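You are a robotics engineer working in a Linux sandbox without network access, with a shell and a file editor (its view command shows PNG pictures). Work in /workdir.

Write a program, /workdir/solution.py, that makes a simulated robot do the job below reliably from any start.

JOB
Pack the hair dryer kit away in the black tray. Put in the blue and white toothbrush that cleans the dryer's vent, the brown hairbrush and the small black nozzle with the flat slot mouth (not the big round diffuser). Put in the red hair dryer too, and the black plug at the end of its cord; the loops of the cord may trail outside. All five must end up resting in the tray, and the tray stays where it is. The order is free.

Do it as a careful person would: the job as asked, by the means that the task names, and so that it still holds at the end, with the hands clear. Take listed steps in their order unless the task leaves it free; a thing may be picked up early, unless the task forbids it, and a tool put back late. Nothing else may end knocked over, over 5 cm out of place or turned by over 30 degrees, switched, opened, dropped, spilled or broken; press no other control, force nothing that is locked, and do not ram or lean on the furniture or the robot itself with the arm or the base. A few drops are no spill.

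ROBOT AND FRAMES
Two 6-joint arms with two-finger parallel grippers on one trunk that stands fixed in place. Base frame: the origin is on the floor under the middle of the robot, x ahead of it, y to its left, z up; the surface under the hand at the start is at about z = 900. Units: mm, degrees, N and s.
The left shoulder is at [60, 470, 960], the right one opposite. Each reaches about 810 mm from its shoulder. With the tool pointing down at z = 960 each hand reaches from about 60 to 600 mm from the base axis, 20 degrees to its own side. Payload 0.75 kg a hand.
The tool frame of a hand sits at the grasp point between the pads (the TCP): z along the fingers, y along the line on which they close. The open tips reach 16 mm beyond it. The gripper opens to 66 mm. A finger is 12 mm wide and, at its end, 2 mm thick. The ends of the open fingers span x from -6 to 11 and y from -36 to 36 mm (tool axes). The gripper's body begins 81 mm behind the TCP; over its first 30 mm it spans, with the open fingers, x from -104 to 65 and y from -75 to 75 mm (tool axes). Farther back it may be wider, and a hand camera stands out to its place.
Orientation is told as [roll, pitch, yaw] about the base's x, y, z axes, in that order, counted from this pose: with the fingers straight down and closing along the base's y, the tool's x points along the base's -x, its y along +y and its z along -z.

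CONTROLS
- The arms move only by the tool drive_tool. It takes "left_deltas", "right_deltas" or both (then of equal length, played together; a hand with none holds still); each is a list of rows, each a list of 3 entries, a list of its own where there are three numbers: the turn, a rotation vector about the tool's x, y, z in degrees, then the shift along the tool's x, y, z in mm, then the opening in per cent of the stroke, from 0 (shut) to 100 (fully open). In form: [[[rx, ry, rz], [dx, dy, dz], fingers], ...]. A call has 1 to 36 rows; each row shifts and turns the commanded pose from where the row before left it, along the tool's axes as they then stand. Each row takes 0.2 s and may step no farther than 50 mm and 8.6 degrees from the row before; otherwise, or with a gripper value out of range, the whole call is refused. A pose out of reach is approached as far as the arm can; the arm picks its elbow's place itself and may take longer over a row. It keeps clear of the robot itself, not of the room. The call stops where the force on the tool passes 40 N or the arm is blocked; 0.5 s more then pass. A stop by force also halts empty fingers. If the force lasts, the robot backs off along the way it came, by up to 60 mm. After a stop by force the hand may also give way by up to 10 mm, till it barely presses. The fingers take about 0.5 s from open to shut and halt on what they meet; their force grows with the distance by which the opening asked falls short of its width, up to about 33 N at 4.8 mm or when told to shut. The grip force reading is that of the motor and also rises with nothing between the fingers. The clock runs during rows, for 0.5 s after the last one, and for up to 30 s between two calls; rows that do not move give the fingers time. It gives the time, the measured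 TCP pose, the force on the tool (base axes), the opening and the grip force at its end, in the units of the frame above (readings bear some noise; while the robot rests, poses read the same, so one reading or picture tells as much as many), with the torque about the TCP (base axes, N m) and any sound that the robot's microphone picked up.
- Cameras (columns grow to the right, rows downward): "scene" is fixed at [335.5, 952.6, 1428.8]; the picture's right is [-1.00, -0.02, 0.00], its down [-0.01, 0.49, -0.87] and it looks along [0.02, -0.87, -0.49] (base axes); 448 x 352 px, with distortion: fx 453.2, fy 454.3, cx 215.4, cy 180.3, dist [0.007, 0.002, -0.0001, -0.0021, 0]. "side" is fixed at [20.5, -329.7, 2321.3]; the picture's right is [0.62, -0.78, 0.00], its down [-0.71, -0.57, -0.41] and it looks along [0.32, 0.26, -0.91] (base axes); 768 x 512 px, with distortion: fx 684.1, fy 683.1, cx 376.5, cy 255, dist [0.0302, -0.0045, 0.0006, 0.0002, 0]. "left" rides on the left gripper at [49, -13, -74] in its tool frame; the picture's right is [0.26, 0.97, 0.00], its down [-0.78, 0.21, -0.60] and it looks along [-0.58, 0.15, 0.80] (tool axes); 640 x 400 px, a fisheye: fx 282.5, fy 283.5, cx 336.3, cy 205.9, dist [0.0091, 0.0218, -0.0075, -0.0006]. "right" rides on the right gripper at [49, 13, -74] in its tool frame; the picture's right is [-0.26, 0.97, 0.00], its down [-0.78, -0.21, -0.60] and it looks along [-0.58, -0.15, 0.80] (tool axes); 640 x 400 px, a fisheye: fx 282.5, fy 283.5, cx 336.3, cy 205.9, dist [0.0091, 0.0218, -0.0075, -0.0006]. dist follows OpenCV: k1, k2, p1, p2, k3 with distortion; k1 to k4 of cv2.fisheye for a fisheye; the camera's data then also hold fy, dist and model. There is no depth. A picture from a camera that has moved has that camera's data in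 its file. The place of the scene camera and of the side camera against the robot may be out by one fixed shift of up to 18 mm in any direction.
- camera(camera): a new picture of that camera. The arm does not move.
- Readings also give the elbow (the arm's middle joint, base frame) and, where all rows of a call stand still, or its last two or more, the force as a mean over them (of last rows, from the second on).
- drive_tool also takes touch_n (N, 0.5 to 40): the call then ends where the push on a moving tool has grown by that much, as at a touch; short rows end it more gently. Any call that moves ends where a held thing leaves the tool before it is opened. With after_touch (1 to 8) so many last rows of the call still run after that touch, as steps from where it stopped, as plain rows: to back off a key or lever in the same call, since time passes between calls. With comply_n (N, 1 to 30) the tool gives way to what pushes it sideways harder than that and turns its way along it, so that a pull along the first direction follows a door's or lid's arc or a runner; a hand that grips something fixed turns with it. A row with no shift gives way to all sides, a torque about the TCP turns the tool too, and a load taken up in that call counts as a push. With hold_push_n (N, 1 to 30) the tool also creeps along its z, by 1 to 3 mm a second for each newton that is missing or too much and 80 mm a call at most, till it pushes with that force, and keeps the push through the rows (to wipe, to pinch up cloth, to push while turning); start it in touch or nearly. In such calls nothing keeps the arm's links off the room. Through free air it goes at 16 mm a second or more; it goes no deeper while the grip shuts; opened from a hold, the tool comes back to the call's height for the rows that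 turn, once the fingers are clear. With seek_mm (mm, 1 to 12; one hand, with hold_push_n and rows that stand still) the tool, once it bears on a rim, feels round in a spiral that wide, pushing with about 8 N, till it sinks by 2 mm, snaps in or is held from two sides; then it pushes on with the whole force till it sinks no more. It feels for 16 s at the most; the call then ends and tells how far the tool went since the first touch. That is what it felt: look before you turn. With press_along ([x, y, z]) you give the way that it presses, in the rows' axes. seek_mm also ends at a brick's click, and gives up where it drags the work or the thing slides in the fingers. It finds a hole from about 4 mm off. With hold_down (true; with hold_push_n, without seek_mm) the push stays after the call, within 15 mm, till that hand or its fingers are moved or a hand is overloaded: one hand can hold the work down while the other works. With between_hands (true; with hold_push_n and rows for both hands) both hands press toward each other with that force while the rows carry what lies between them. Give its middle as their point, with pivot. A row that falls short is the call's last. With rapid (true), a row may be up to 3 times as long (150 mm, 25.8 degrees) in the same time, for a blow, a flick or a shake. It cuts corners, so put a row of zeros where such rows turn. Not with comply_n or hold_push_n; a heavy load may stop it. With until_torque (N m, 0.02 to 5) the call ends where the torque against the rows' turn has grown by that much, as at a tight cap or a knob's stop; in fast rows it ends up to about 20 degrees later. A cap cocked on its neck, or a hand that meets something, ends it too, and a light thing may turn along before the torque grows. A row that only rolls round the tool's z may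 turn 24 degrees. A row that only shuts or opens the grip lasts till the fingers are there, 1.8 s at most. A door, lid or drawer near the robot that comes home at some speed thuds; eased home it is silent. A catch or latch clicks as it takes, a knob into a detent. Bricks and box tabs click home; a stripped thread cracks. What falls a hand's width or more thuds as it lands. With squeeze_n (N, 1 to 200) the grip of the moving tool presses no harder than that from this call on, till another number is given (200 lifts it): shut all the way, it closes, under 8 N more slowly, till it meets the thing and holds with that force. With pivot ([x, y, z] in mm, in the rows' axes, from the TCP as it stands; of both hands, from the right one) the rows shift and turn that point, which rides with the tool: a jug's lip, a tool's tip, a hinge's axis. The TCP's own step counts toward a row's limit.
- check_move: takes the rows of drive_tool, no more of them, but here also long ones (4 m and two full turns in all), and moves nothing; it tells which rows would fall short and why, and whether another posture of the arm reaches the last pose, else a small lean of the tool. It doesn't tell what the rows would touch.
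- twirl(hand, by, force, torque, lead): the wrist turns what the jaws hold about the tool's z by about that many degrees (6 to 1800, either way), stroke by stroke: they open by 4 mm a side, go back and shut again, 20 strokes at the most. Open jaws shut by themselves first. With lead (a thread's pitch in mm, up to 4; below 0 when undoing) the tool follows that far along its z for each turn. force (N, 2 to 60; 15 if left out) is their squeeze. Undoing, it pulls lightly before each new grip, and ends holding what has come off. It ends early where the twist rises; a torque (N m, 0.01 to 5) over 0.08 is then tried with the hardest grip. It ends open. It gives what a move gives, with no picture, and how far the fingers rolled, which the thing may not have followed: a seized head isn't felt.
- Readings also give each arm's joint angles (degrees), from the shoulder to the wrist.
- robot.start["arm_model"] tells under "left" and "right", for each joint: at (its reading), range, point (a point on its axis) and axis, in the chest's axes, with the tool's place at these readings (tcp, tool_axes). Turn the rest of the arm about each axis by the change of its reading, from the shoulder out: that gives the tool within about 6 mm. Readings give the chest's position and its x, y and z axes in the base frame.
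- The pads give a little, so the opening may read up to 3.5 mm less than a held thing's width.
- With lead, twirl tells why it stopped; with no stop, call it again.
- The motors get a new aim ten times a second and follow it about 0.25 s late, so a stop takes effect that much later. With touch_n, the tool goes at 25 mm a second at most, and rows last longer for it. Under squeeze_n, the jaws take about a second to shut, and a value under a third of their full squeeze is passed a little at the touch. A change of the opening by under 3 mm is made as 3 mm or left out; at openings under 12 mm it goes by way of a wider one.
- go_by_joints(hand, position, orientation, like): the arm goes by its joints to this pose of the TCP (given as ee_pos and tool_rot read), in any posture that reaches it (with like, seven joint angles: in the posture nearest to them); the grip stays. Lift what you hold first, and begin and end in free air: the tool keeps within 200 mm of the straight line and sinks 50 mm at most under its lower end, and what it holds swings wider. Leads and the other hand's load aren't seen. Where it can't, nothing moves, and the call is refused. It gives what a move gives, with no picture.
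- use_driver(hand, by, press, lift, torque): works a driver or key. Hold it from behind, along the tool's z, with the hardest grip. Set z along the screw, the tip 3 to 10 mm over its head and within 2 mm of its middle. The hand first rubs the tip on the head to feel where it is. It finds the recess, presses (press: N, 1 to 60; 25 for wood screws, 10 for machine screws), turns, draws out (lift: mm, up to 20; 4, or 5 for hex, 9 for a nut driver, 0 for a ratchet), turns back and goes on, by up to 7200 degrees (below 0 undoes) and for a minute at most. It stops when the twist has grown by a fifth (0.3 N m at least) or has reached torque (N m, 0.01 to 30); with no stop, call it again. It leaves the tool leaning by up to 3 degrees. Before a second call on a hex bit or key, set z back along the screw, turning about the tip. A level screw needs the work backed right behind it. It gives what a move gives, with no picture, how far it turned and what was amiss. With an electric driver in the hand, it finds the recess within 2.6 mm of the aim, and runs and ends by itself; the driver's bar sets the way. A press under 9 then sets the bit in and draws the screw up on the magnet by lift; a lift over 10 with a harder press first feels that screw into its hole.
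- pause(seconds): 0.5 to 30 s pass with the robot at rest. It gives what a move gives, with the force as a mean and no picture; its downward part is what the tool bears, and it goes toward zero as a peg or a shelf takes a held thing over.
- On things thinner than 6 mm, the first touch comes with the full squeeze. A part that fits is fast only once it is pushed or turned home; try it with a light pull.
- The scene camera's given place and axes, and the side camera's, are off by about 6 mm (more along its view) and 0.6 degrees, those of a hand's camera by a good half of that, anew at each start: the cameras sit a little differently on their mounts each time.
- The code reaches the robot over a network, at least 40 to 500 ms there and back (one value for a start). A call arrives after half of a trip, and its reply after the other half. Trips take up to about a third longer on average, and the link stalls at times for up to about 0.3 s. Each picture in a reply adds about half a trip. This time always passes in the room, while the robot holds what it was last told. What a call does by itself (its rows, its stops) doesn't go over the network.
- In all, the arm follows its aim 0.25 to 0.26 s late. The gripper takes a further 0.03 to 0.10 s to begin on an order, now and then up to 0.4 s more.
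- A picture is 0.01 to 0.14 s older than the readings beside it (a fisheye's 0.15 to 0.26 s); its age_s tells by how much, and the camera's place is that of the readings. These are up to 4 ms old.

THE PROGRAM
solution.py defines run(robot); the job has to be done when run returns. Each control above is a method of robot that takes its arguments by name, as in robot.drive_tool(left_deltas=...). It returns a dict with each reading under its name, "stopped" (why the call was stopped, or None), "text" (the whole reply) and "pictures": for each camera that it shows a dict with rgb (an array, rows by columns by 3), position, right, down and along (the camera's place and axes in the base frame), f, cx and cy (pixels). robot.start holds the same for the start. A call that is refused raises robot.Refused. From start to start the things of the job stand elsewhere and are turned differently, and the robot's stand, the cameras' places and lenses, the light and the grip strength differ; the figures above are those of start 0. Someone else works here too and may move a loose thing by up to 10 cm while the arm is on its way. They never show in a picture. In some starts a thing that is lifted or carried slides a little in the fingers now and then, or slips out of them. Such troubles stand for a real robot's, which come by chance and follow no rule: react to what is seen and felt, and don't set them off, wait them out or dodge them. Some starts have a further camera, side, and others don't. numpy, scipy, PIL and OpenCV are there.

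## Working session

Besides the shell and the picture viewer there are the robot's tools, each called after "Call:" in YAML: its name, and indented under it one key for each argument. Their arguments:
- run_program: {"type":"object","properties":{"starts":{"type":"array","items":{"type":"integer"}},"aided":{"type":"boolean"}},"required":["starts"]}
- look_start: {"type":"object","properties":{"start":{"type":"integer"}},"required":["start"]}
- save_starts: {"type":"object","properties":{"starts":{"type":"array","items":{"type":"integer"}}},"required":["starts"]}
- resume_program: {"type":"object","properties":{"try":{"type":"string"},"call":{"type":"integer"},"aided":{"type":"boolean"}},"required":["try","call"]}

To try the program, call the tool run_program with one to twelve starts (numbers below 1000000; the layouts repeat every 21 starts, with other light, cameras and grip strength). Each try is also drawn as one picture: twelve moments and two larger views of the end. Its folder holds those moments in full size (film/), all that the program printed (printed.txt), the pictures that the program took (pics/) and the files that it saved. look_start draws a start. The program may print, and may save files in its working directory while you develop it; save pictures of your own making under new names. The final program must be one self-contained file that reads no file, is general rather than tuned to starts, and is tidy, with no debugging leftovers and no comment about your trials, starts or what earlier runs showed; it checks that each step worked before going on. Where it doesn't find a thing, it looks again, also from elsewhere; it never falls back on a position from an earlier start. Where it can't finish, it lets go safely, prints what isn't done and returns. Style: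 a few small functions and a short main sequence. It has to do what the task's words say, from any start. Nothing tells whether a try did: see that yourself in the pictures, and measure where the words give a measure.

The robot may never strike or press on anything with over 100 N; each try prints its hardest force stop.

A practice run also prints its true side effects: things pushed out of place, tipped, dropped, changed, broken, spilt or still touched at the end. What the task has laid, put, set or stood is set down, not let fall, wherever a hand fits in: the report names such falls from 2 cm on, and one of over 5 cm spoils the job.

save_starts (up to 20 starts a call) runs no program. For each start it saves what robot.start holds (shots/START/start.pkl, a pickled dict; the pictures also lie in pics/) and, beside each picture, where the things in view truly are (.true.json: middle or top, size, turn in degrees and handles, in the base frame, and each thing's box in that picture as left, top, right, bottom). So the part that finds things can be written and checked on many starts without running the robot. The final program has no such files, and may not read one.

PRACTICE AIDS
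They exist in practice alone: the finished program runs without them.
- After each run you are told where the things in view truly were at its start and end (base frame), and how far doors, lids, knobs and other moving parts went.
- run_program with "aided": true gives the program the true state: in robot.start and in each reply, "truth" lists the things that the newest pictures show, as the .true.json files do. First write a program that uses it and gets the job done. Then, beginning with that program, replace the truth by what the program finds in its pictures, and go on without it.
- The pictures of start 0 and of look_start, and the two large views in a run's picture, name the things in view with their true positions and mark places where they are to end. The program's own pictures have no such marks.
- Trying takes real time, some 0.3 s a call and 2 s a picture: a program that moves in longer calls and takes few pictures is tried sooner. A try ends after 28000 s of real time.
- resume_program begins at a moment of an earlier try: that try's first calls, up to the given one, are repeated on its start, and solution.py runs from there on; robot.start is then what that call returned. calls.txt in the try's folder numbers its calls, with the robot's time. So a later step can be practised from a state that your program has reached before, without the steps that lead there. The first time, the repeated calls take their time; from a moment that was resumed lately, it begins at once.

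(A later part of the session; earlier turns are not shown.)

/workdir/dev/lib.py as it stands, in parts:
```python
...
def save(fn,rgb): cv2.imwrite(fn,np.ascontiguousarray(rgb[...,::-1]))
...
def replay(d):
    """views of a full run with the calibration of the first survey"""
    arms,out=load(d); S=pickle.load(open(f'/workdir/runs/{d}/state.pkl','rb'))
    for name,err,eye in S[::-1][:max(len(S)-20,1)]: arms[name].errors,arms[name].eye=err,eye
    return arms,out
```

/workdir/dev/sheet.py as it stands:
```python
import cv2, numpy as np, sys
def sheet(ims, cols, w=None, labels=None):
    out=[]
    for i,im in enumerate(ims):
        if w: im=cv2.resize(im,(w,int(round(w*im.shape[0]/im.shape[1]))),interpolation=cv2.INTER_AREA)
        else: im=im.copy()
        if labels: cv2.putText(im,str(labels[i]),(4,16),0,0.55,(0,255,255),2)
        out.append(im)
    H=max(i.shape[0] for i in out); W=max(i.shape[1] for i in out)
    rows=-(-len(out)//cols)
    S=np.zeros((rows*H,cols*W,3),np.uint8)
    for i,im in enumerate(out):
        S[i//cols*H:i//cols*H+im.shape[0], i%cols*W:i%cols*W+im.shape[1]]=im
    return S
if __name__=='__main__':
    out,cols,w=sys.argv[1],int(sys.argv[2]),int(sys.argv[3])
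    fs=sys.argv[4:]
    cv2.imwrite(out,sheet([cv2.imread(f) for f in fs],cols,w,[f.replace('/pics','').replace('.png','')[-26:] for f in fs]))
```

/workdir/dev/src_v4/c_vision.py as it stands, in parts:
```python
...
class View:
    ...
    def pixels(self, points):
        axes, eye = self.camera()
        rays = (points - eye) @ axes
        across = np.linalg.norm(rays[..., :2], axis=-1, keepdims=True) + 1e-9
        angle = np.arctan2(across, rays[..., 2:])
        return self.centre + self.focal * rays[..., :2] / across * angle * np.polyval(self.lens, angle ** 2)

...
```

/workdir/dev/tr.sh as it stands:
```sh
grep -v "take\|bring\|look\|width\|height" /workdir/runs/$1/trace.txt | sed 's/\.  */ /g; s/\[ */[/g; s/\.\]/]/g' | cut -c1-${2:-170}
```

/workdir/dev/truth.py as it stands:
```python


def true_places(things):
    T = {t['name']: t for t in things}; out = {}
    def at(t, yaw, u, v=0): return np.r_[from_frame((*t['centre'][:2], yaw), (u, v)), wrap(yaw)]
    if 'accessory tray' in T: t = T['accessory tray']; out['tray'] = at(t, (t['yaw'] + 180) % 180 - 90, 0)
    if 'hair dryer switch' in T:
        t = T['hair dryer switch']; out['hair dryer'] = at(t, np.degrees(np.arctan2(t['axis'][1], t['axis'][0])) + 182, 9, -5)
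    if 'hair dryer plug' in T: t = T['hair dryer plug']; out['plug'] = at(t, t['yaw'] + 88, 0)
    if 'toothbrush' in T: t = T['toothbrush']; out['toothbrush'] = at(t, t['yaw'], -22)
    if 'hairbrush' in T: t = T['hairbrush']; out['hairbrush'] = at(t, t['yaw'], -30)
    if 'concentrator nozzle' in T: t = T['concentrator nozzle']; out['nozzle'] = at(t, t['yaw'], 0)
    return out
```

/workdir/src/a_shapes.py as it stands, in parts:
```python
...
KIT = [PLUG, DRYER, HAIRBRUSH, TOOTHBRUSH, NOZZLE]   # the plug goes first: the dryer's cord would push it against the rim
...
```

Call:
run_program:
  starts: [67,71,72,74,63,66]
  aided: true

```text
start 67: the program ran to its end; ended at 1064 s after 564 calls; force stops 0; side effects: none; picture: runs/013_start67/film.png
truly, at the start (base frame, mm): toothbrush middle [575.0, 280.0, 908.0], turned 27.0 degrees; accessory tray middle [567.0, 79.0, 910.0], turned -89.0 degrees; hairbrush middle [501.0, 498.0, 920.0], turned -106.0 degrees; concentrator nozzle middle [419.0, 275.0, 928.0], turned 0.0 degrees; hair dryer plug middle [426.0, -90.0, 909.0], turned 92.0 degrees; hair dryer middle [650.0, -386.0, 921.0], turned 130.0 degrees; hair dryer cord middle [491.0, -266.0, 905.0]; comb middle [450.0, 1000.0, 902.0], turned -90.0 degrees; outlet switch middle [696.0, 645.0, 1017.0], turned to -12.0 degrees (shut -12.0, open 12.0)
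truly, at the end (base frame, mm): toothbrush middle [413.0, 33.0, 912.0], turned -88.0 degrees; accessory tray middle [552.0, 54.0, 910.0], turned -88.0 degrees; hairbrush middle [591.0, 126.0, 924.0], turned -7.0 degrees; concentrator nozzle middle [472.0, 84.0, 932.0], turned -146.0 degrees; hair dryer plug middle [411.0, -108.0, 908.0], turned 104.0 degrees; hair dryer middle [558.0, 1.0, 930.0], turned -110.0 degrees; hair dryer cord middle [462.0, -241.0, 909.0]; outlet switch middle [696.0, 645.0, 1017.0], turned to -12.0 degrees (shut -12.0, open 12.0)
truly, parts that move: outlet switch turns from -12 (shut) to 12 (open) degrees: -12 at the start, -12 to -12 on the way, -12 at the end; hair dryer switch slides from 0 (shut) to 22 (open) mm: 0 at the start, 0 to 0 on the way, 0 at the end; fan wheel turns from 0 (shut) to 360 (open) degrees: 0.4 at the start, 0.4 to 0.4 on the way, 0.4 at the end
Trying again: the plug is not in the fingers.
Trying again: the plug is not in the fingers.
Trying again: the plug is not in the fingers.
Trying again: the plug is not in the fingers.
Trying again: the plug is not where it was.
Trying again: the nozzle is not where it was.
Done: all five things lie in the tray.

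start 71: the program ran to its end; ended at 978 s after 521 calls; force stops 0; side effects: none; picture: runs/013_start71/film.png
truly, at the start (base frame, mm): toothbrush middle [566.0, 301.0, 908.0], turned 9.0 degrees; accessory tray middle [520.0, 130.0, 910.0], turned -90.0 degrees; hairbrush middle [592.0, 493.0, 920.0], turned -93.0 degrees; concentrator nozzle middle [372.0, 342.0, 928.0], turned -166.0 degrees; hair dryer plug middle [426.0, -40.0, 909.0], turned 92.0 degrees; hair dryer middle [650.0, -336.0, 921.0], turned 130.0 degrees; hair dryer cord middle [491.0, -216.0, 905.0]
truly, at the end (base frame, mm): toothbrush middle [538.0, 235.0, 912.0], turned -1.0 degrees; accessory tray middle [523.0, 134.0, 910.0], turned -91.0 degrees; hairbrush middle [447.0, 135.0, 924.0], turned 119.0 degrees; concentrator nozzle middle [401.0, 74.0, 932.0], turned 90.0 degrees; hair dryer plug middle [378.0, 22.0, 914.0], turned 86.0 degrees; hair dryer middle [592.0, 118.0, 930.0], turned -93.0 degrees; outlet switch middle [696.0, 695.0, 1017.0], turned to -12.0 degrees (shut -12.0, open 12.0)
truly, parts that move: outlet switch turns from -12 (shut) to 12 (open) degrees: -12 at the start, -12 to -12 on the way, -12 at the end; hair dryer switch slides from 0 (shut) to 22 (open) mm: 0 at the start, 0 to 0 on the way, 0 at the end; fan wheel turns from 0 (shut) to 360 (open) degrees: -4 at the start, -4.2 to 2.7 on the way, 2 at the end
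Trying again: the plug is not in the fingers.
Trying again: the hair dryer is not where it was.
Done: all five things lie in the tray.

start 72: the program ran to its end; ended at 1029 s after 486 calls; force stops 0; side effects: hair dryer plug was let fall 2 cm into its place; picture: runs/013_start72/film.png
truly, at the start (base frame, mm): toothbrush middle [657.0, 277.0, 908.0], turned -172.0 degrees; accessory tray middle [520.0, 80.0, 910.0], turned -90.0 degrees; hairbrush middle [579.0, 412.0, 920.0], turned 5.0 degrees; concentrator nozzle middle [404.0, 272.0, 928.0], turned 103.0 degrees; hair dryer plug middle [426.0, -90.0, 909.0], turned 92.0 degrees; hair dryer middle [650.0, -386.0, 921.0], turned 130.0 degrees; comb middle [450.0, 1000.0, 902.0], turned -90.0 degrees; hair dryer cord middle [490.0, -266.0, 905.0]; outlet switch middle [696.0, 645.0, 1017.0], turned to -12.0 degrees (shut -12.0, open 12.0)
truly, at the end (base frame, mm): toothbrush middle [379.0, 92.0, 912.0], turned 81.0 degrees; accessory tray middle [524.0, 66.0, 910.0], turned -89.0 degrees; hairbrush middle [567.0, 144.0, 924.0], turned 2.0 degrees; concentrator nozzle middle [439.0, 30.0, 932.0], turned 136.0 degrees; hair dryer plug middle [383.0, -38.0, 913.0], turned 101.0 degrees; hair dryer middle [549.0, 19.0, 930.0], turned -117.0 degrees; hair dryer cord middle [446.0, -215.0, 910.0]; outlet switch middle [696.0, 645.0, 1017.0], turned to -12.0 degrees (shut -12.0, open 12.0)
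truly, parts that move: outlet switch turns from -12 (shut) to 12 (open) degrees: -12 at the start, -12 to -12 on the way, -12 at the end; hair dryer switch slides from 0 (shut) to 22 (open) mm: 0 at the start, 0 to 0 on the way, 0 at the end; fan wheel turns from 0 (shut) to 360 (open) degrees: -1.1 at the start, -1.1 to 0.6 on the way, 0.4 at the end
Trying again: the plug is not in the fingers.
Trying again: the plug is not where it was.
Trying again: the plug is not where it was.
Trying again: the plug is not where it was.
Trying again: the hairbrush is not where it was.
Done: all five things lie in the tray.

start 74: the program ran to its end; ended at 826 s after 451 calls; force stops 0; side effects: none; picture: runs/013_start74/film.png
truly, at the start (base frame, mm): toothbrush middle [631.0, 320.0, 908.0], turned -11.0 degrees; accessory tray middle [447.0, 137.0, 910.0], turned 91.0 degrees; hairbrush middle [397.0, 476.0, 920.0], turned 23.0 degrees; concentrator nozzle middle [444.0, 331.0, 928.0], turned -83.0 degrees; hair dryer plug middle [426.0, -40.0, 909.0], turned 92.0 degrees; hair dryer middle [650.0, -336.0, 921.0], turned 130.0 degrees; hair dryer cord middle [491.0, -216.0, 905.0]
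truly, at the end (base frame, mm): toothbrush middle [470.0, 235.0, 912.0], turned 3.0 degrees; accessory tray middle [447.0, 136.0, 910.0], turned 91.0 degrees; hairbrush middle [377.0, 135.0, 930.0], turned 120.0 degrees; concentrator nozzle middle [334.0, 63.0, 932.0], turned 29.0 degrees; hair dryer plug middle [335.0, 22.0, 913.0], turned 104.0 degrees; hair dryer middle [511.0, 121.0, 930.0], turned -92.0 degrees; fan wheel middle [471.0, 173.0, 943.0], turned to -1.2 degrees (shut 0.0, open 360.0); outlet switch middle [696.0, 695.0, 1017.0], turned to -12.0 degrees (shut -12.0, open 12.0); hair dryer cord middle [445.0, -153.0, 910.0]
truly, parts that move: outlet switch turns from -12 (shut) to 12 (open) degrees: -12 at the start, -12 to -12 on the way, -12 at the end; hair dryer switch slides from 0 (shut) to 22 (open) mm: 0 at the start, 0 to 0 on the way, 0 at the end; fan wheel turns from 0 (shut) to 360 (open) degrees: -1.9 at the start, -1.9 to -1.2 on the way, -1.2 at the end
Trying again: the hairbrush is not where it was.
Done: all five things lie in the tray.

start 63: the program ran to its end; ended at 722 s after 377 calls; force stops 0; side effects: none; picture: runs/013_start63/film.png
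truly, at the start (base frame, mm): toothbrush middle [550.0, 330.0, 908.0], turned -18.0 degrees; accessory tray middle [470.0, 130.0, 910.0], turned -90.0 degrees; hairbrush middle [342.0, 440.0, 920.0], turned -12.0 degrees; concentrator nozzle middle [373.0, 330.0, 928.0], turned -122.0 degrees; hair dryer plug middle [376.0, -40.0, 909.0], turned 92.0 degrees; hair dryer middle [600.0, -336.0, 921.0], turned 130.0 degrees; hair dryer cord middle [441.0, -216.0, 905.0]
truly, at the end (base frame, mm): toothbrush middle [395.0, 188.0, 912.0], turned 4.0 degrees; accessory tray middle [458.0, 104.0, 910.0], turned -85.0 degrees; hairbrush middle [585.0, 109.0, 924.0], turned -76.0 degrees; concentrator nozzle middle [332.0, 49.0, 932.0], turned 65.0 degrees; hair dryer plug middle [321.0, -15.0, 913.0], turned 103.0 degrees; hair dryer middle [454.0, 63.0, 930.0], turned -99.0 degrees; hair dryer cord middle [386.0, -186.0, 909.0]
truly, parts that move: fan wheel turns from 0 (shut) to 360 (open) degrees: 0 at the start, -1.7 to 0 on the way, -1.7 at the end; hair dryer switch slides from 0 (shut) to 22 (open) mm: 0 at the start, 0 to 0 on the way, 0 at the end; outlet switch turns from -12 (shut) to 12 (open) degrees: -12 at the start, -12 to -12 on the way, -12 at the end
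Trying again: the plug is not in the fingers.
Trying again: the plug is not in the fingers.
Trying again: the plug is not in the fingers.
Trying again: the plug is not where it was.
Done: all five things lie in the tray.

start 66: the program ran to its end; ended at 708 s after 335 calls; force stops 0; side effects: none; picture: runs/013_start66/film.png
truly, at the start (base frame, mm): toothbrush middle [581.0, 319.0, 908.0], turned -81.0 degrees; accessory tray middle [470.0, 30.0, 910.0], turned -90.0 degrees; hairbrush middle [369.0, 388.0, 920.0], turned 29.0 degrees; concentrator nozzle middle [340.0, 236.0, 928.0], turned -151.0 degrees; hair dryer plug middle [376.0, -140.0, 909.0], turned 92.0 degrees; hair dryer middle [600.0, -436.0, 921.0], turned 130.0 degrees; hair dryer cord middle [440.0, -316.0, 905.0]
truly, at the end (base frame, mm): toothbrush middle [381.0, 59.0, 912.0], turned 83.0 degrees; accessory tray middle [506.0, 5.0, 910.0], turned -107.0 degrees; hairbrush middle [442.0, 26.0, 924.0], turned -87.0 degrees; concentrator nozzle middle [512.0, 89.0, 932.0], turned -15.0 degrees; hair dryer plug middle [339.0, -64.0, 914.0], turned 70.0 degrees; hair dryer middle [568.0, -41.0, 930.0], turned -110.0 degrees; hair dryer cord middle [423.0, -292.0, 910.0]; outlet switch middle [646.0, 595.0, 1017.0], turned to -12.0 degrees (shut -12.0, open 12.0)
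truly, parts that move: hair dryer switch slides from 0 (shut) to 22 (open) mm: 0 at the start, 0 to 0 on the way, 0 at the end; outlet switch turns from -12 (shut) to 12 (open) degrees: -12 at the start, -12 to -12 on the way, -12 at the end; fan wheel turns from 0 (shut) to 360 (open) degrees: -1.9 at the start, -1.9 to -1.9 on the way, -1.9 at the end
Trying again: the plug is not in the fingers.
Trying again: the plug is not where it was.
Trying again: the plug is not where it was.
Trying again: the plug is not where it was.
Done: all five things lie in the tray.
```

```bash
cd /workdir; bash dev/tr.sh 013_start67 150 | grep -v "note h\|note t\|note n" | head -60; grep -A12 "PLAN plug" runs/013_start67/trace.txt | grep "take\|width\|PLAN" | head -30
```

```text
survey [566.3  78.7   0.7] 2294 TRUE [567 79 1] [-0.9 -0.3  0.9  2.1  0.1 -3.6 -0 -0.1 -0.1] [48.6  -9.9 -78 ] [-0.6  0.3 -0.2  1 1.4 -0.5  0.1 -0.2  
   note plug [428 -90 -178] TRUE [426 -90 -180] | 0.77 [428 -90 -178] 0.77 [428 -90 -178] 0.41 [746 195 106]
PLAN plug right 26.7 grasp [0 22.5   0 15 -12 ] goal [437.2   7 110.7] [-130 -70 110.7]
   note plug [428 -90 -178] TRUE [426 -90 -180] | 0.72 [428 -90 -178] 0.69 [428 -90 -180] 0.34 [434 -92 18]
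   note plug [428 -90 -178] TRUE [426 -90 -180] | 0.77 [428 -90 -178] 0.77 [428 -90 -178] 0.38 [434 -92 20]
   tray [-0.1  2 -0.5] 752 [-0.1  2 -0.5] 752 TRUE [567 82 0]
   note plug [421 -73 178] TRUE [418 -73 175] | 0.60 [421 -73 178] 0.26 [429 -74 20] 0.26 [422 -82 -168]
TROUBLE the plug is not in the fingers
PLAN plug right 126.9 grasp [0 22.5   0 15 -12 ] goal [437.2   7 110.7] [-130 -70 110.7]
   note plug [420 -72 176] TRUE [418 -73 175] | 0.57 [420 -72 176] 0.56 [419 -72 178] 0.26 [412 -77 18]
   note plug [420 -73 178] TRUE [418 -73 175] | 0.62 [420 -73 178] 0.60 [420 -72 176] 0.28 [409 -77 6]
   tray [-5 -7.2 -0.3] 777 [-5 -7.6 -0.3] 796 TRUE [562 72 0]
   note plug [414 -84 -176] TRUE [412 -84 -179] | 0.65 [414 -84 -176] 0.23 [413 -75 -172] 0.18 [425 -90 10]
TROUBLE the plug is not in the fingers
PLAN plug right 44.0 grasp [0 19.7 180 -10 8 ] goal [437.3  -3 110.7] [-130 -80 110.7]
   note plug [413 -85 -178] TRUE [412 -84 -179] | 0.72 [413 -85 -178] 0.72 [413 -85 -178] 0.14 [423 -92 8]
   note plug [413 -85 -176] TRUE [412 -84 -179] | 0.74 [413 -85 -176] 0.74 [413 -85 -176] 0.13 [423 -92 6]
   tray [-10.5 -16.9   0.6] 729 [-10.6 -17.7   0.6] 804 TRUE [556 62 1]
   note plug [416 -98 -170] TRUE [413 -98 -173] | 0.73 [416 -98 -170] 0.29 [423 -97 30] 0.21 [411 -79 -166]
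TROUBLE the plug is not in the fingers
PLAN plug right 25.2 grasp [0 22.5   0 15 -12 ] goal [427.1  16.9 100.7] [-140 -60 100.7]
   note plug [415 -97 -172] TRUE [413 -98 -173] | 0.62 [415 -97 -172] 0.62 [415 -97 -172] 0.26 [423 -98 30]
   note plug [414 -97 -172] TRUE [413 -98 -173] | 0.70 [414 -97 -172] 0.70 [414 -97 -172] 0.30 [405 -104 14]
   tray [-15.4 -25.4   1.3] 702 [-15.4 -25.9   1.3] 732 TRUE [552 54 2]
   note plug [413 -103 -168] TRUE [411 -105 -169] | 0.60 [413 -103 -168] 0.37 [413 -99 -165] 0.28 [421 -102 30]
TROUBLE the plug is not in the fingers
PLAN plug right 15.1 grasp [0 22.5   0 15 -12 ] goal [437.2   7 110.7] [-130 -70 110.7]
   note plug 0 TRUE [411 -105 -169] | 0.53 [412 -103 -166] 0.53 [412 -103 -166] 0.28 [419 -104 28]
TROUBLE the plug is not where it was
survey [551.2  52.9   2 ] 2254 TRUE [552 54 2] [-0.9 -0.3  0.9  2.1  0 -3.6 -0.1 -0.1 -0.1] [48.6  -9.9 -78 ] [-0.6  0.2 -0.2  1 1.4 -0.3  0 -0.2  0.6
   note plug [412 -104 -168] TRUE [411 -105 -169] | 0.66 [412 -104 -168] 0.66 [412 -104 -168] 0.42 [542 -157 114]
PLAN hair dryer right 30.0 grasp [0 30 0 40 16] goal [522.6  11.9  62 ] [-30 -40 62]
   tray [0.3 -1.6 -0.3] 734 [0.3 -1.6 -0.3] 737 TRUE [552 54 2]
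   note plug [412 -108 -166] TRUE [411 -108 -168] | 0.73 [412 -108 -166] 0.72 [412 -107 -166] 0.28 [420 -107 -10]
PLAN hairbrush left 8.8 grasp [-20 23.9   0 15 -8 ] goal [558.4 133.2 352 ] [10 80 352]
   tray [0 0.1 0.1] 845 [0 0.1 0.1] 845 TRUE [552 54 2]
   note plug [413 -108 -166] TRUE [411 -108 -168] | 0.57 [413 -108 -166] 0.57 [413 -108 -166] 0.27 [504 -7 58]
PLAN toothbrush left 4.2 grasp [0 15.9  0 5 0 ] goal [410.9  58 272 ] [-140 10 272]
   tray [-0.1 -0 0.1] 822 [-0.1 -0 0.1] 822 TRUE [552 54 2]
   note plug [413 -108 -166] TRUE [411 -108 -168] | 0.57 [413 -108 -166] 0.57 [413 -108 -166] 0.23 [445 -133 26]
PLAN nozzle left 7.1 grasp [0 19.7 180 10 0 ] goal [459.9  89.8 122 ] [-90 40 122]
TROUBLE the nozzle is not where it was
survey [551.1  53.7   2 ] 2315 TRUE [552 54 2] [-0.9 -0.2  0.9  2.1  0.1 -3.6 -0.1 -0.1 -0.1] [49.1  -9.9 -78.9] [-0.6  0.2 -0.2  1 1.3 -0.5  0 -0.2  
PLAN nozzle left 6.5 grasp [0 24.5 180 10 -8 ] goal [460.1  80.5 212 ] [-90 30 212]
   tray [-0.6  0.2  0.1] 901 [-0.6  0.2  0.1] 901 TRUE [552 54 2]
   note plug [503 -6 58] TRUE [411 -108 -168] | 0.55 [413 -107 -166] 0.55 [413 -107 -166] 0.26 [503 -6 58]
survey [550.5  53.2   2.1] 2307 TRUE [552 54 2] [-0.8 -0.2  0.9  2.1 -0 -3.5 -0.1 -0.1 -0.1] [49 -10.1 -79.1] [-0.6  0.2 -0.1  1 1.4 -0.5  0 -0.2  0.6
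PLAN plug right 26.7 grasp [  0.   22.5   0.   15.  -12. ] goal [437.2   7.  110.7] [-130.   -70.   110.7]
   take 32 [-1.4 -0.2 -4.5  0.1  0.6  0.3]
   take 18 [-0.   0.1 -0.2 -0.1  0.2  0. ]
   take 7 [-0.9  0.1 -0.4 -0.1 -0.1  0.1]
   take 0 [ 0.7  0.9  2.7 -0.  -0.2 -0.4]
   width 0.0
PLAN plug right 126.9 grasp [  0.   22.5   0.   15.  -12. ] goal [437.2   7.  110.7] [-130.   -70.   110.7]
   take 32 [-0.9 -0.7 -4.8 -0.2  0.5  0.5]
   take 18 [-0.1 -0.6 -1.4  0.2 -0.2  0.1]
   take 7 [ 1.   0.6  4.4  0.1 -0.3 -0.3]
   take 0 [ 2.7  1.2  8.7 -0.2 -0.4 -1.1]
   width 0.0
PLAN plug right 44.0 grasp [  0.   19.7 180.  -10.    8. ] goal [437.3  -3.  110.7] [-130.   -80.   110.7]
   take 32 [-1.4 -1.5 -4.9 -0.4 -0.6 -0.2]
   take 18 [ 0.2 -0.2  1.2  0.2  0.   0. ]
   take 7 [1.  0.7 4.7 0.2 0.2 0.4]
   take 0 [ 2.7 -0.  11.5  0.1  1.   1. ]
   width 0.0
PLAN plug right 25.2 grasp [  0.   22.5   0.   15.  -12. ] goal [427.1  16.9 100.7] [-140.   -60.   100.7]
   take 32 [ 0.5 -0.7 -4.4 -0.1  0.4  0.4]
   take 18 [-0.1  0.5  0.3  0.1 -0.2  0. ]
   take 7 [ 0.6 -0.1  3.2 -0.1 -0.3 -0.2]
   take 0 [ 3.4 -1.3  9.5  0.1 -1.  -0.8]
   width 0.0
PLAN plug right 15.1 grasp [  0.   22.5   0.   15.  -12. ] goal [437.2   7.  110.7] [-130.   -70.   110.7]
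```

```bash
cd /workdir/dev; cat mv.py; python mv.py 013_start67 013_start63 013_start66 013_start72 013_start71 2>&1 | grep -v "hairbr\|toothb\|nozz" | cut -c1-150 | head -120
```

```text
"""when did things move (truth in every reply)"""
from lib import *
for d in sys.argv[1:]:
    L=pickle.load(open(f'/workdir/runs/{d}/log.pkl','rb')); last={}; print(d)
    for i,e in enumerate(L):
        r=e[-1]
        if 'truth' not in r or not (r.get('pictures')): continue
        P=true_places(r['truth'])
        for k,p in P.items():
            if k in last and (np.linalg.norm(p[:2]-last[k][1][:2])>6 or abs(wrap(p[2]-last[k][1][2]))>6): print('  call',last[k][0],'->',i,k,last[k][1],'->',p)
            last[k]=(i,p)
013_start67
  call 71 -> 82 plug [ 426.  -90. -180.] -> [418. -73. 175.]
  call 100 -> 111 tray [567.  82.   0.] -> [562.  72.   0.]
  call 100 -> 111 plug [418. -73. 175.] -> [ 412.  -84. -179.]
  call 129 -> 140 tray [562.  72.   0.] -> [556.  62.   1.]
  call 129 -> 140 plug [ 412.  -84. -179.] -> [ 413.  -98. -173.]
  call 158 -> 169 tray [556.  62.   1.] -> [552.  54.   2.]
  call 158 -> 169 plug [ 413.  -98. -173.] -> [ 411. -105. -169.]
  call 255 -> 282 hair dryer [ 670.4 -361.3  -58.8] -> [527.7   8.5  61. ]
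013_start63
  call 69 -> 80 plug [ 376.  -40. -180.] -> [ 373.  -57. -172.]
  call 100 -> 122 plug [ 373.  -57. -172.] -> [330.  16. 173.]
  call 141 -> 152 tray [470. 130.   0.] -> [465. 117.   2.]
  call 141 -> 152 plug [330.  16. 173.] -> [324.  -2. 177.]
  call 170 -> 181 tray [465. 117.   2.] -> [458. 104.   5.]
  call 170 -> 181 plug [324.  -2. 177.] -> [ 321.  -21. -178.]
  call 207 -> 235 hair dryer [ 620.4 -311.3  -58.8] -> [422.5  64.   72.1]
  call 207 -> 235 plug [ 321.  -21. -178.] -> [ 321.  -15. -169.]
013_start66
  call 71 -> 92 plug [ 376. -140. -180.] -> [325. -84. 173.]
  call 110 -> 121 tray [470.  30.   0.] -> [506.   5. -17.]
  call 110 -> 121 plug [325. -84. 173.] -> [338. -64. 157.]
  call 156 -> 183 hair dryer [ 620.4 -411.3  -58.8] -> [536.7 -33.5  61.3]
013_start72
  call 71 -> 92 plug [ 426.  -90. -180.] -> [379. -34. 174.]
  call 111 -> 125 tray [520.  80.   0.] -> [524.  67.   0.]
  call 111 -> 125 plug [379. -34. 174.] -> [384. -42. 173.]
  call 155 -> 182 hair dryer [ 670.4 -361.3  -58.8] -> [483.4  -9.   64.7]
  call 263 -> 281 hair dryer [483.4  -9.   64.7] -> [519.3  30.4  54.3]
  call 263 -> 281 plug [383. -43. 177.] -> [ 383.  -38. -171.]
013_start71
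  call 69 -> 91 plug [ 426.  -40. -180.] -> [374.  18. 175.]
  call 110 -> 137 hair dryer [ 670.4 -311.3  -58.8] -> [472.   46.1  58.5]
  call 218 -> 229 plug [375.  23. 169.] -> [380.  42. 163.]
  call 309 -> 329 hair dryer [473.1  49.9  57.2] -> [579.8 104.8  70.1]
  call 309 -> 329 plug [380.  42. 163.] -> [376.  22. 174.]
  call 402 -> 420 hair dryer [579.8 104.8  70.1] -> [562.3 115.1  81. ]
```

```bash
cd /workdir; for r in 013_start63 013_start66 013_start72 013_start71 013_start74; do echo == $r; grep "PLAN plug\|note plug\|TROUBLE\|PLAN hair d\|take 0\|width" runs/$r/trace.txt | sed 's/\.  */ /g; s/\[ */[/g; s/\.\]/]/g' | cut -c1-130 | head -22; done; cat dev/r2.py dev/r3.py
```

```text
== 013_start63
   note plug [386 -51 -180] TRUE [376 -40 -180] | 0.82 [386 -51 -180] 0.82 [386 -51 -180] 0.43 [507 -196 -108]
PLAN plug left 12.6 grasp [0 23 180 20 -12] goal [379 59 118.5] [-100 -60 118.5]
   note plug [386 -51 -178] TRUE [376 -40 -180] | 0.80 [386 -51 -178] 0.80 [386 -51 -178] 0.28 [375 -50 -20]
   note plug [386 -50 -180] TRUE [376 -40 -180] | 0.80 [386 -50 -180] 0.80 [386 -50 -180] 0.24 [363 -47 -20]
   take 0 [0.6 -1 1.2  0.1  0.1 -0 ]
   width 0.0
   note plug [382 -67 -172] TRUE [373 -57 -172] | 0.81 [382 -67 -172] 0.31 [381 -59 172] 0.28 [372 -72 30]
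TROUBLE the plug is not in the fingers
PLAN plug right 6.6 grasp [0 22.5   0 15 -12 ] goal [348.7  49.8 118.5] [-130 -70 118.5]
   note plug [380 -66 -170] TRUE [373 -57 -172] | 0.70 [380 -66 -170] 0.70 [380 -66 -170] 0.33 [388 -68 30]
   note plug [379 -66 -172] TRUE [373 -57 -172] | 0.75 [379 -66 -172] 0.75 [379 -66 -172] 0.34 [371 -73 28]
   take 0 [1 0 0.8 -0.1 -0.1  0 ]
   width 23.2
   note plug [342 6 -180] TRUE [330 16 173] | 0.32 [303 18 -76] 0.30 [342 6 -180] 0.25 [301 32 80]
PLAN plug left 25.1 grasp [0 23.6 180 35 -12 ] goal [349 59.8 118.5] [-130 -60 118.5]
   note plug [334 8 178] TRUE [330 16 173] | 0.35 [356 -6 166] 0.17 [378 -14 -4] 0.16 [334 8 178]
   note plug [335 6 174] TRUE [330 16 173] | 0.36 [328 -6 164] 0.27 [342 -6 0] 0.18 [305 0 -128]
   take 0 [-0.4    0.3   -0.6 -360 -0 0.2]
   width 0.0
   note plug [333 -5 178] TRUE [324 -2 177] | 0.36 [345 -25 166] 0.22 [365 -25 10] 0.16 [333 -5 178]
TROUBLE the plug is not in the fingers
PLAN plug left 18.1 grasp [0 21.1  0 5 12 ] goal [349 59.8 108.5] [-130 -60 108.5]
== 013_start66
   note plug [384 -136 -178] TRUE [376 -140 -180] | 0.81 [384 -136 -178] 0.81 [384 -136 -178] 0.43 [509 -215 108]
PLAN plug right 11.4 grasp [0 16 0 0 0] goal [344.1 -37.3 120.6] [-130 -70 120.6]
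   note plug [384 -138 -178] TRUE [376 -140 -180] | 0.79 [384 -138 -178] 0.79 [384 -138 -178] 0.35 [390 -138 -20]
   note plug [382 -138 -178] TRUE [376 -140 -180] | 0.83 [382 -138 -178] 0.83 [382 -138 -178] 0.35 [390 -138 -20]
   take 0 [1 -0.5 -0.4  0.3 -0 -0.2]
   width 22.1
   note plug [375 -92 -26] TRUE [325 -84 173] | 0.35 [310 -93 168] 0.26 [322 -93 6] 0.22 [375 -92 -26]
PLAN plug right 19.6 grasp [0 22.5   0 15 -12 ] goal [374 -27 110.6] [-100 -60 110.6]
   note plug [372 -86 -22] TRUE [325 -84 173] | 0.31 [457 -172 2] 0.22 [378 -95 -16] 0.22 [363 -86 178]
   note plug [374 -87 -24] TRUE [325 -84 173] | 0.32 [458 -173 0] 0.25 [331 -64 148] 0.25 [374 -87 -24]
   take 0 [0.1  0.3  0.5 -0.1  0.3  0.1]
   width 5.4
   note plug [371 -77 168] TRUE [338 -64 157] | 0.33 [399 -89 -4] 0.28 [399 -89 160] 0.25 [383 -85 -14]
TROUBLE the plug is not in the fingers
PLAN plug left 26.1 grasp [0 23.5 180 40 -12 ] goal [397.3 -20.3 103.7] [-100 -60 103.7]
   note plug [315 -54 -144] TRUE [338 -64 157] | 0.37 [355 -76 150] 0.25 [363 -79 158] 0.20 [380 -84 -10]
TROUBLE the plug is not where it was
PLAN plug right 114.9 grasp [0 19.8 180 5 8 ] goal [375.3 -24.3 123.7] [-120 -70 123.7]
   note plug [345 -63 166] TRUE [338 -64 157] | 0.39 [316 -64 152] 0.34 [333 -69 -4] 0.14 [345 -63 166]
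TROUBLE the plug is not where it was
PLAN plug left 27.2 grasp [0 23.5 180 40 -12 ] goal [397.3 -20.3 103.7] [-100 -60 103.7]
   note plug [340 -61 158] TRUE [338 -64 157] | 0.38 [334 -70 148] 0.34 [337 -71 156] 0.28 [331 -69 -10]
== 013_start72
   note plug [436 -86 -178] TRUE [426 -90 -180] | 0.85 [436 -86 -178] 0.85 [436 -86 -178] 0.41 [496 -246 -178]
PLAN plug right 11.5 grasp [0 21.9   0 10 -12 ] goal [397.6  13.7 120.3] [-130 -70 120.3]
   note plug [436 -86 -178] TRUE [426 -90 -180] | 0.74 [436 -86 -178] 0.71 [437 -86 -180] 0.35 [445 -88 20]
   note plug [437 -87 -180] TRUE [426 -90 -180] | 0.76 [437 -87 -180] 0.76 [437 -87 -180] 0.38 [442 -88 20]
   take 0 [-0 0.5  2.6  0.1 -0.6 -0.3]
   width 22.2
   note plug [390 -31 -178] TRUE [379 -34 174] | 0.36 [364 -42 172] 0.30 [379 -42 12] 0.27 [390 -31 -178]
PLAN plug left 27.8 grasp [0 23.6 180 35 -12 ] goal [427.5  23.9 100.3] [-100 -60 100.3]
   note plug [395 -29 176] TRUE [379 -34 174] | 0.36 [380 -42 166] 0.23 [388 -42 0] 0.15 [402 -31 176]
   note plug [382 -30 172] TRUE [379 -34 174] | 0.37 [378 -42 164] 0.31 [384 -42 10] 0.17 [382 -30 172]
   take 0 [-0.2   -0.4   -0.3 -360.4    0.1    0.2]
   width 28.2
   note plug [397 -32 174] TRUE [384 -42 173] | 0.42 [378 -59 168] 0.28 [410 -60 10] 0.23 [391 -20 6]
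TROUBLE the plug is not in the fingers
PLAN plug left 32.4 grasp [0 23.5 180 40 -12 ] goal [427.5  23.9 100.3] [-100 -60 100.3]
   note plug [364 -41 110] TRUE [384 -42 173] | 0.36 [367 -44 -88] 0.27 [367 -42 96] 0.16 [364 -41 110]
TROUBLE the plug is not where it was
PLAN plug right 52.2 grasp [0 23.5  0 40 12 ] goal [397.5  33.7 100.3] [-130 -50 100.3]
   note plug [353 63 102] TRUE [384 -42 173] | 0.33 [377 -67 -174] 0.32 [385 -66 -6] 0.26 [353 63 102]
TROUBLE the plug is not where it was
PLAN plug left 43.9 grasp [0 23.5 180 40 -12 ] goal [397.4  43.7 100.3] [-130 -40 100.3]
   note plug [398 -16 148] TRUE [384 -42 173] | 0.37 [398 -16 148] 0.32 [351 131 90] 0.30 [398 -19 -10]
== 013_start71
   note plug [434 -32 -178] TRUE [426 -40 -180] | 0.79 [434 -32 -178] 0.79 [434 -32 -178] 0.48 [498 -192 -178]
PLAN plug left 18.3 grasp [0 23 180 20 -12] goal [391.8  87.1 111.4] [-130 -50 111.4]
   note plug [436 -32 -178] TRUE [426 -40 -180] | 0.82 [436 -32 -178] 0.82 [436 -32 -178] 0.30 [424 -30 -20]
   note plug [435 -32 -176] TRUE [426 -40 -180] | 0.84 [435 -32 -176] 0.84 [434 -32 -176] 0.28 [412 -30 -20]
   take 0 [-0.1 -0.5  1 0.2 -0.1  0.1]
   width 22.6
   note plug [388 41 152] TRUE [374 18 175] | 0.33 [388 41 152] 0.24 [440 8 22] 0.21 [411 4 -180]
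PLAN hair dryer right 36.0 grasp [0 35 0 40 28] goal [472.5  59 61.4] [-50 -80 61.4]
   take 0 [-0.4  1.3  1.2  0.3 -0.1  0.3]
   width 35.9
   note plug [387 13 -170] TRUE [375 23 169] | 0.36 [360 11 174] 0.27 [378 11 10] 0.15 [387 13 -170]
PLAN plug left 45.8 grasp [0 23.5 180 40 -12 ] goal [411.3  77.8 131.1] [-110 -60 131.1]
   note plug [395 13 -168] TRUE [375 23 169] | 0.33 [470 59 80] 0.32 [469 -10 58] 0.31 [379 11 -180]
   note plug [397 13 -164] TRUE [375 23 169] | 0.39 [489 78 62] 0.28 [449 -83 -118] 0.24 [396 11 -178]
   take 0 [-2.5 -2.3  6.2 -1.2  0.5 -0.2]
   width 5.2
   note plug 0 TRUE [380 42 163] | 0.34 [480 2 52] 0.30 [446 36 -144] 0.22 [457 41 46]
TROUBLE the plug is not in the fingers
   note plug [506 59 42] TRUE [380 42 163] | 0.48 [484 -220 -14] 0.48 [484 -220 -14] 0.42 [416 -166 -124]
PLAN hair dryer left 11.0 grasp [0 31.2   0 -10 -24 ] goal [572.1 125.1  90.3] [50 -20 90.3]
   take 0 [-1 2.1 -2.4 -0.1  0.2  0.7]
   width 32.9
== 013_start74
   note plug [430 -44 -178] TRUE [426 -40 -180] | 0.90 [430 -44 -178] 0.90 [430 -44 -178] 0.39 [629 251 104]
PLAN plug left 13.5 grasp [0 23.6 180 35 -12 ] goal [349.3  73.2 120.9] [-100 -60 120.9]
   note plug [430 -42 -178] TRUE [426 -40 -180] | 0.81 [430 -42 -178] 0.81 [430 -42 -178] 0.26 [400 -38 -14]
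   note plug [428 -42 -178] TRUE [426 -40 -180] | 0.80 [428 -42 -178] 0.80 [429 -42 -178] 0.35 [398 -41 -4]
   take 0 [0.8  0.8  0.7 -0 0.1  0.1]
   width 21.7
   note plug [341 34 156] TRUE [331 20 177] | 0.35 [285 1 168] 0.33 [341 34 156] 0.28 [349 34 0]
PLAN hair dryer right 24.8 grasp [0 33.5  0 40 24 ] goal [439.4  64.6  65.9] [-10 -70 65.9]
   take 0 [-0.5  0.5  0.1  0.2 -0 -0.2]
   width 35.5
   note plug 0 TRUE [330 20 179] | 0.36 [380 8 14] 0.29 [422 95 72] 0.27 [364 7 174]
   note plug [598 62 -106] TRUE [330 20 179] | 0.48 [473 -229 -12] 0.48 [473 -229 -12] 0.45 [400 -174 -124]
PLAN hair dryer left 3.6 grasp [0 25 0 0 -8] goal [478.7 113.5  80.9] [30 -20 80.9]
   take 0 [-0.4  1 -0.6 -0 0 -0 ]
   width 31.9
   note plug [601 111 110] TRUE [333 22 -170] | 0.38 [629 120 108] 0.32 [601 111 110] 0.26 [632 107 -100]
TROUBLE the hairbrush is not where it was
   take 0 [-0.9    0.3    0.1 -360.1    0.1   -0.1]
   width 23.3
   note plug [582 197 14] TRUE [335 22 -168] | 0.30 [631 110 108] 0.24 [582 197 14] 0.22 [632 85 -90]
   take 0 [-0.8 -0.6 -0.5  0.4 -0.4 -0.3]
   width 13.0
from lib import *
d=sys.argv[1]; arms,out=replay(d); ids=list(map(int,sys.argv[2:]))
ims=[]
for i in ids:
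    v,P=out[i]
    g=grid_round(P['tray'],210,1,FLOOR+8)
    L,=v.from_above([v.light],g)
    im=np.uint8(np.clip(L/.35,0,1)*255)[::-1,::-1].T[...,None].repeat(3,2)
    ims.append(np.ascontiguousarray(im))
save('/workdir/v/a.png',sheet(ims,3,None,ids))
from lib import *
ims=[];lab=[]
for spec in sys.argv[1:]:
    d,ids=spec.split(':'); arms,out=replay(d)
    for i in map(int,ids.split(',')):
        ims.append(np.uint8(255*(out[i][0].picture['rgb']/255.)**.7)); lab.append(f'{d[4:]} {i}')
save('/workdir/v/a.png',sheet(ims,3,500,lab))
```

View /workdir/runs/013_start66/film.png

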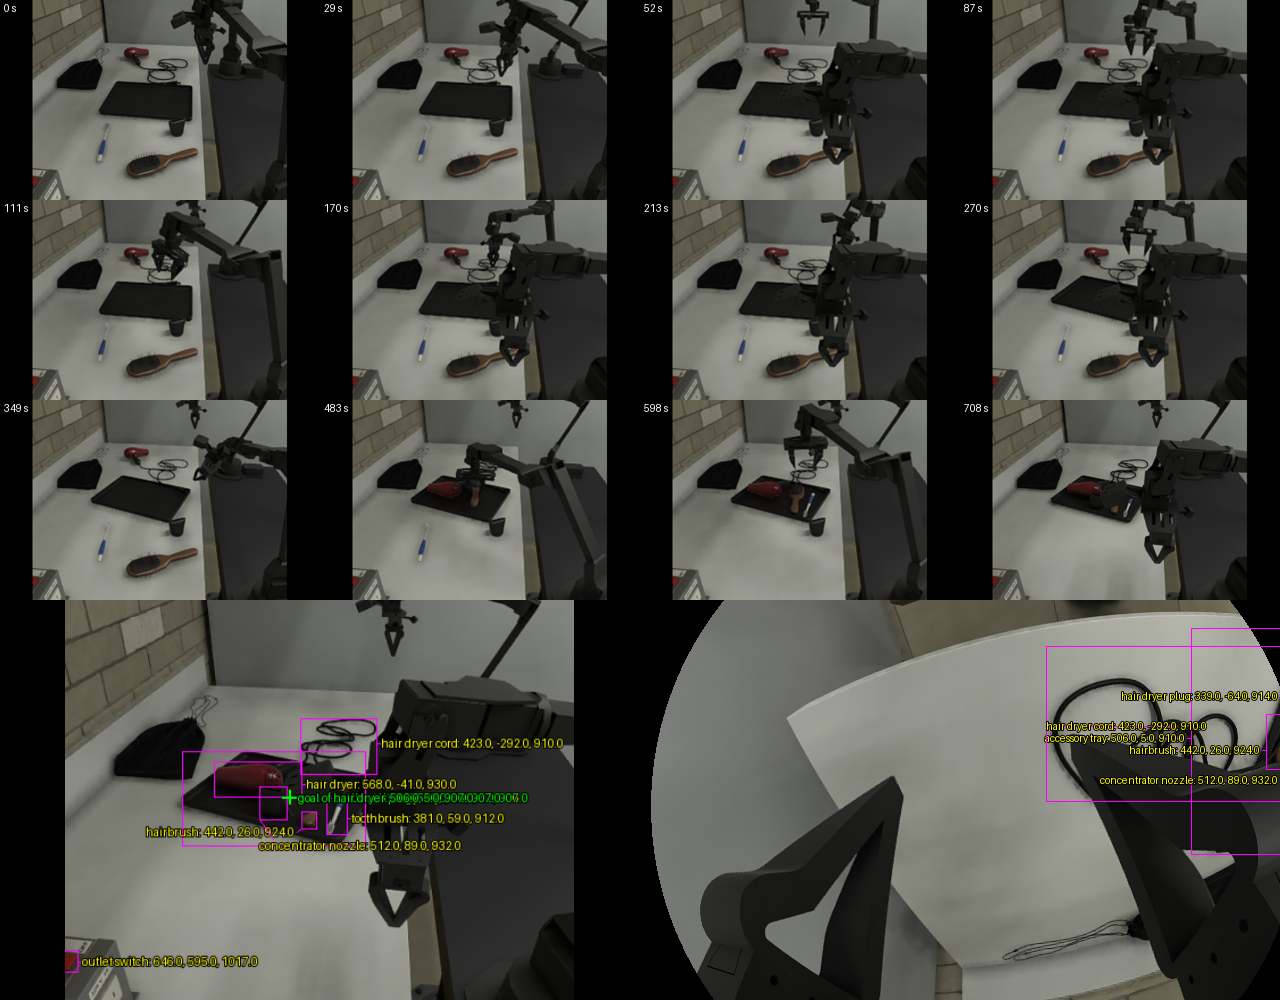

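```bash
cd /workdir/dev; export OMP_NUM_THREADS=1; cat > r4.py <<'E'
"""crops round the true plug in raw views"""
from lib import *
ims=[];lab=[]
name=sys.argv[1]; th={t.name:t for t in KIT}[name]
for spec in sys.argv[2:]:
    d,ids=spec.split(':'); arms,out=replay(d)
    for i in map(int,ids.split(',')):
        v,P=out[i]; u=v.pixels(np.r_[P[name][:2],914.]); 
        M=np.float32([[3,0,150-3*u[0]],[0,3,150-3*u[1]]])
        im=cv2.warpAffine(v.picture['rgb'],M,(300,300),flags=cv2.INTER_CUBIC)
        ims.append(np.uint8(255*np.clip(im/110.,0,1)**.8)); lab.append(f'{d[9:]} {i}')
save('/workdir/v/a.png',sheet(ims,5,None,lab))
E
for r in 66 72 71 74; do grep -n "look\|PLAN" ../runs/013_start$r/trace.txt | head -9 | cut -c1-90; done
python r4.py plug 013_start66:22,23,24,25,26 013_start72:22,23,24,25,26 013_start71:22,23,24,25,26 013_start74:22,23,24,25,26
```

```text
7:PLAN plug right 11.4 grasp [ 0. 16.  0.  0.  0.] goal [344.1 -37.3 120.6] [-130.   -70. 
8:   look 20 call 68 right [ 384.3 -137.3 1019.1 -177.8    0.1    1.5]
10:   look 21 call 71 right [ 383.8 -136.5  978.3 -178.     0.2   -0. ]
28:   look 22 call 92 right [ 346.3  -37.1 1025.7  120.    -0.6    0.9]
29:   look 23 call 95 right [ 287.6  -23.  1103.8   10.    19.5   -0.6]
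30:   look 24 call 98 right [ 367.8  -60.9 1096.5   74.9   13.1   -0.2]
31:   look 25 call 101 right [ 378.1  -65.7 1078.3  130.3   -0.1   -9.7]
32:   look 26 call 104 right [ 435.   -97.1 1087.9   30.1   24.6    0.2]
35:PLAN plug right 19.6 grasp [  0.   22.5   0.   15.  -12. ] goal [374.  -27.  110.6] [-1
7:PLAN plug right 11.5 grasp [  0.   21.9   0.   10.  -12. ] goal [397.6  13.7 120.3] [-13
8:   look 20 call 68 right [ 448.1 -117.7 1019.3 -178.1   10.   -10.9]
10:   look 21 call 71 right [ 448.3 -100.   984.2 -178.2   10.1  -11.9]
28:   look 22 call 92 right [ 389.4  -13.3 1023.5  119.5    9.8  -11.8]
29:   look 23 call 95 right [ 312.5  -33.1 1114.5   10.5   21.     0.5]
30:   look 24 call 98 right [ 372.7  -67.2 1091.9   74.8   11.9    0.3]
31:   look 25 call 101 right [ 385.8  -72.2 1077.3  130.3   -0.    -9.8]
32:   look 26 call 104 right [ 462.8  -73.6 1084.1   29.9   24.4   -0.1]
35:PLAN plug left 27.8 grasp [  0.   23.6 180.   35.  -12. ] goal [427.5  23.9 100.3] [-10
7:PLAN plug left 18.3 grasp [  0.  23. 180.  20. -12.] goal [391.8  87.1 111.4] [-130.   -
8:   look 20 call 66 left [ 394.2  -13.4 1023.9    1.6   20.5  -11.8]
10:   look 21 call 69 left [412.3 -18.7 978.2   1.9  19.7 -11.2]
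29:   look 22 call 91 left [ 397.   127.3 1027.9  -69.    19.5  -12.3]
30:   look 23 call 94 left [ 348.7  161.4 1110.9   -9.4   20.2    0.2]
31:   look 24 call 97 left [ 453.3  188.  1089.1  -75.3   12.3   -0.3]
32:   look 25 call 100 left [ 440.2  220.3 1078.7 -130.1   -0.1    9.7]
33:   look 26 call 103 left [ 479.8  272.5 1090.2  -29.8   25.1   -0.3]
37:PLAN hair dryer right 36.0 grasp [ 0. 35.  0. 40. 28.] goal [472.5  59.   61.4] [-50.  
7:PLAN plug left 13.5 grasp [  0.   23.6 180.   35.  -12. ] goal [349.3  73.2 120.9] [-100
8:   look 20 call 66 left [ 353.8  -23.9 1021.9    2.    34.9  -11.3]
10:   look 21 call 69 left [392.8 -33.  974.9   1.9  35.3 -11.7]
29:   look 22 call 91 left [ 330.2  144.1 1026.7  -59.2   34.8  -12.2]
30:   look 23 call 94 left [ 279.2  155.3 1109.2   -9.7   20.4   -0.1]
31:   look 24 call 97 left [ 378.8  185.7 1090.8  -75.3   12.    -0.4]
32:   look 25 call 100 left [ 368.   213.5 1076.6 -129.6   -0.     9.5]
33:   look 26 call 103 left [ 408.7  264.8 1090.2  -30.    25.3   -0.3]
36:PLAN hair dryer right 24.8 grasp [ 0.  33.5  0.  40.  24. ] goal [439.4  64.6  65.9] [-
```

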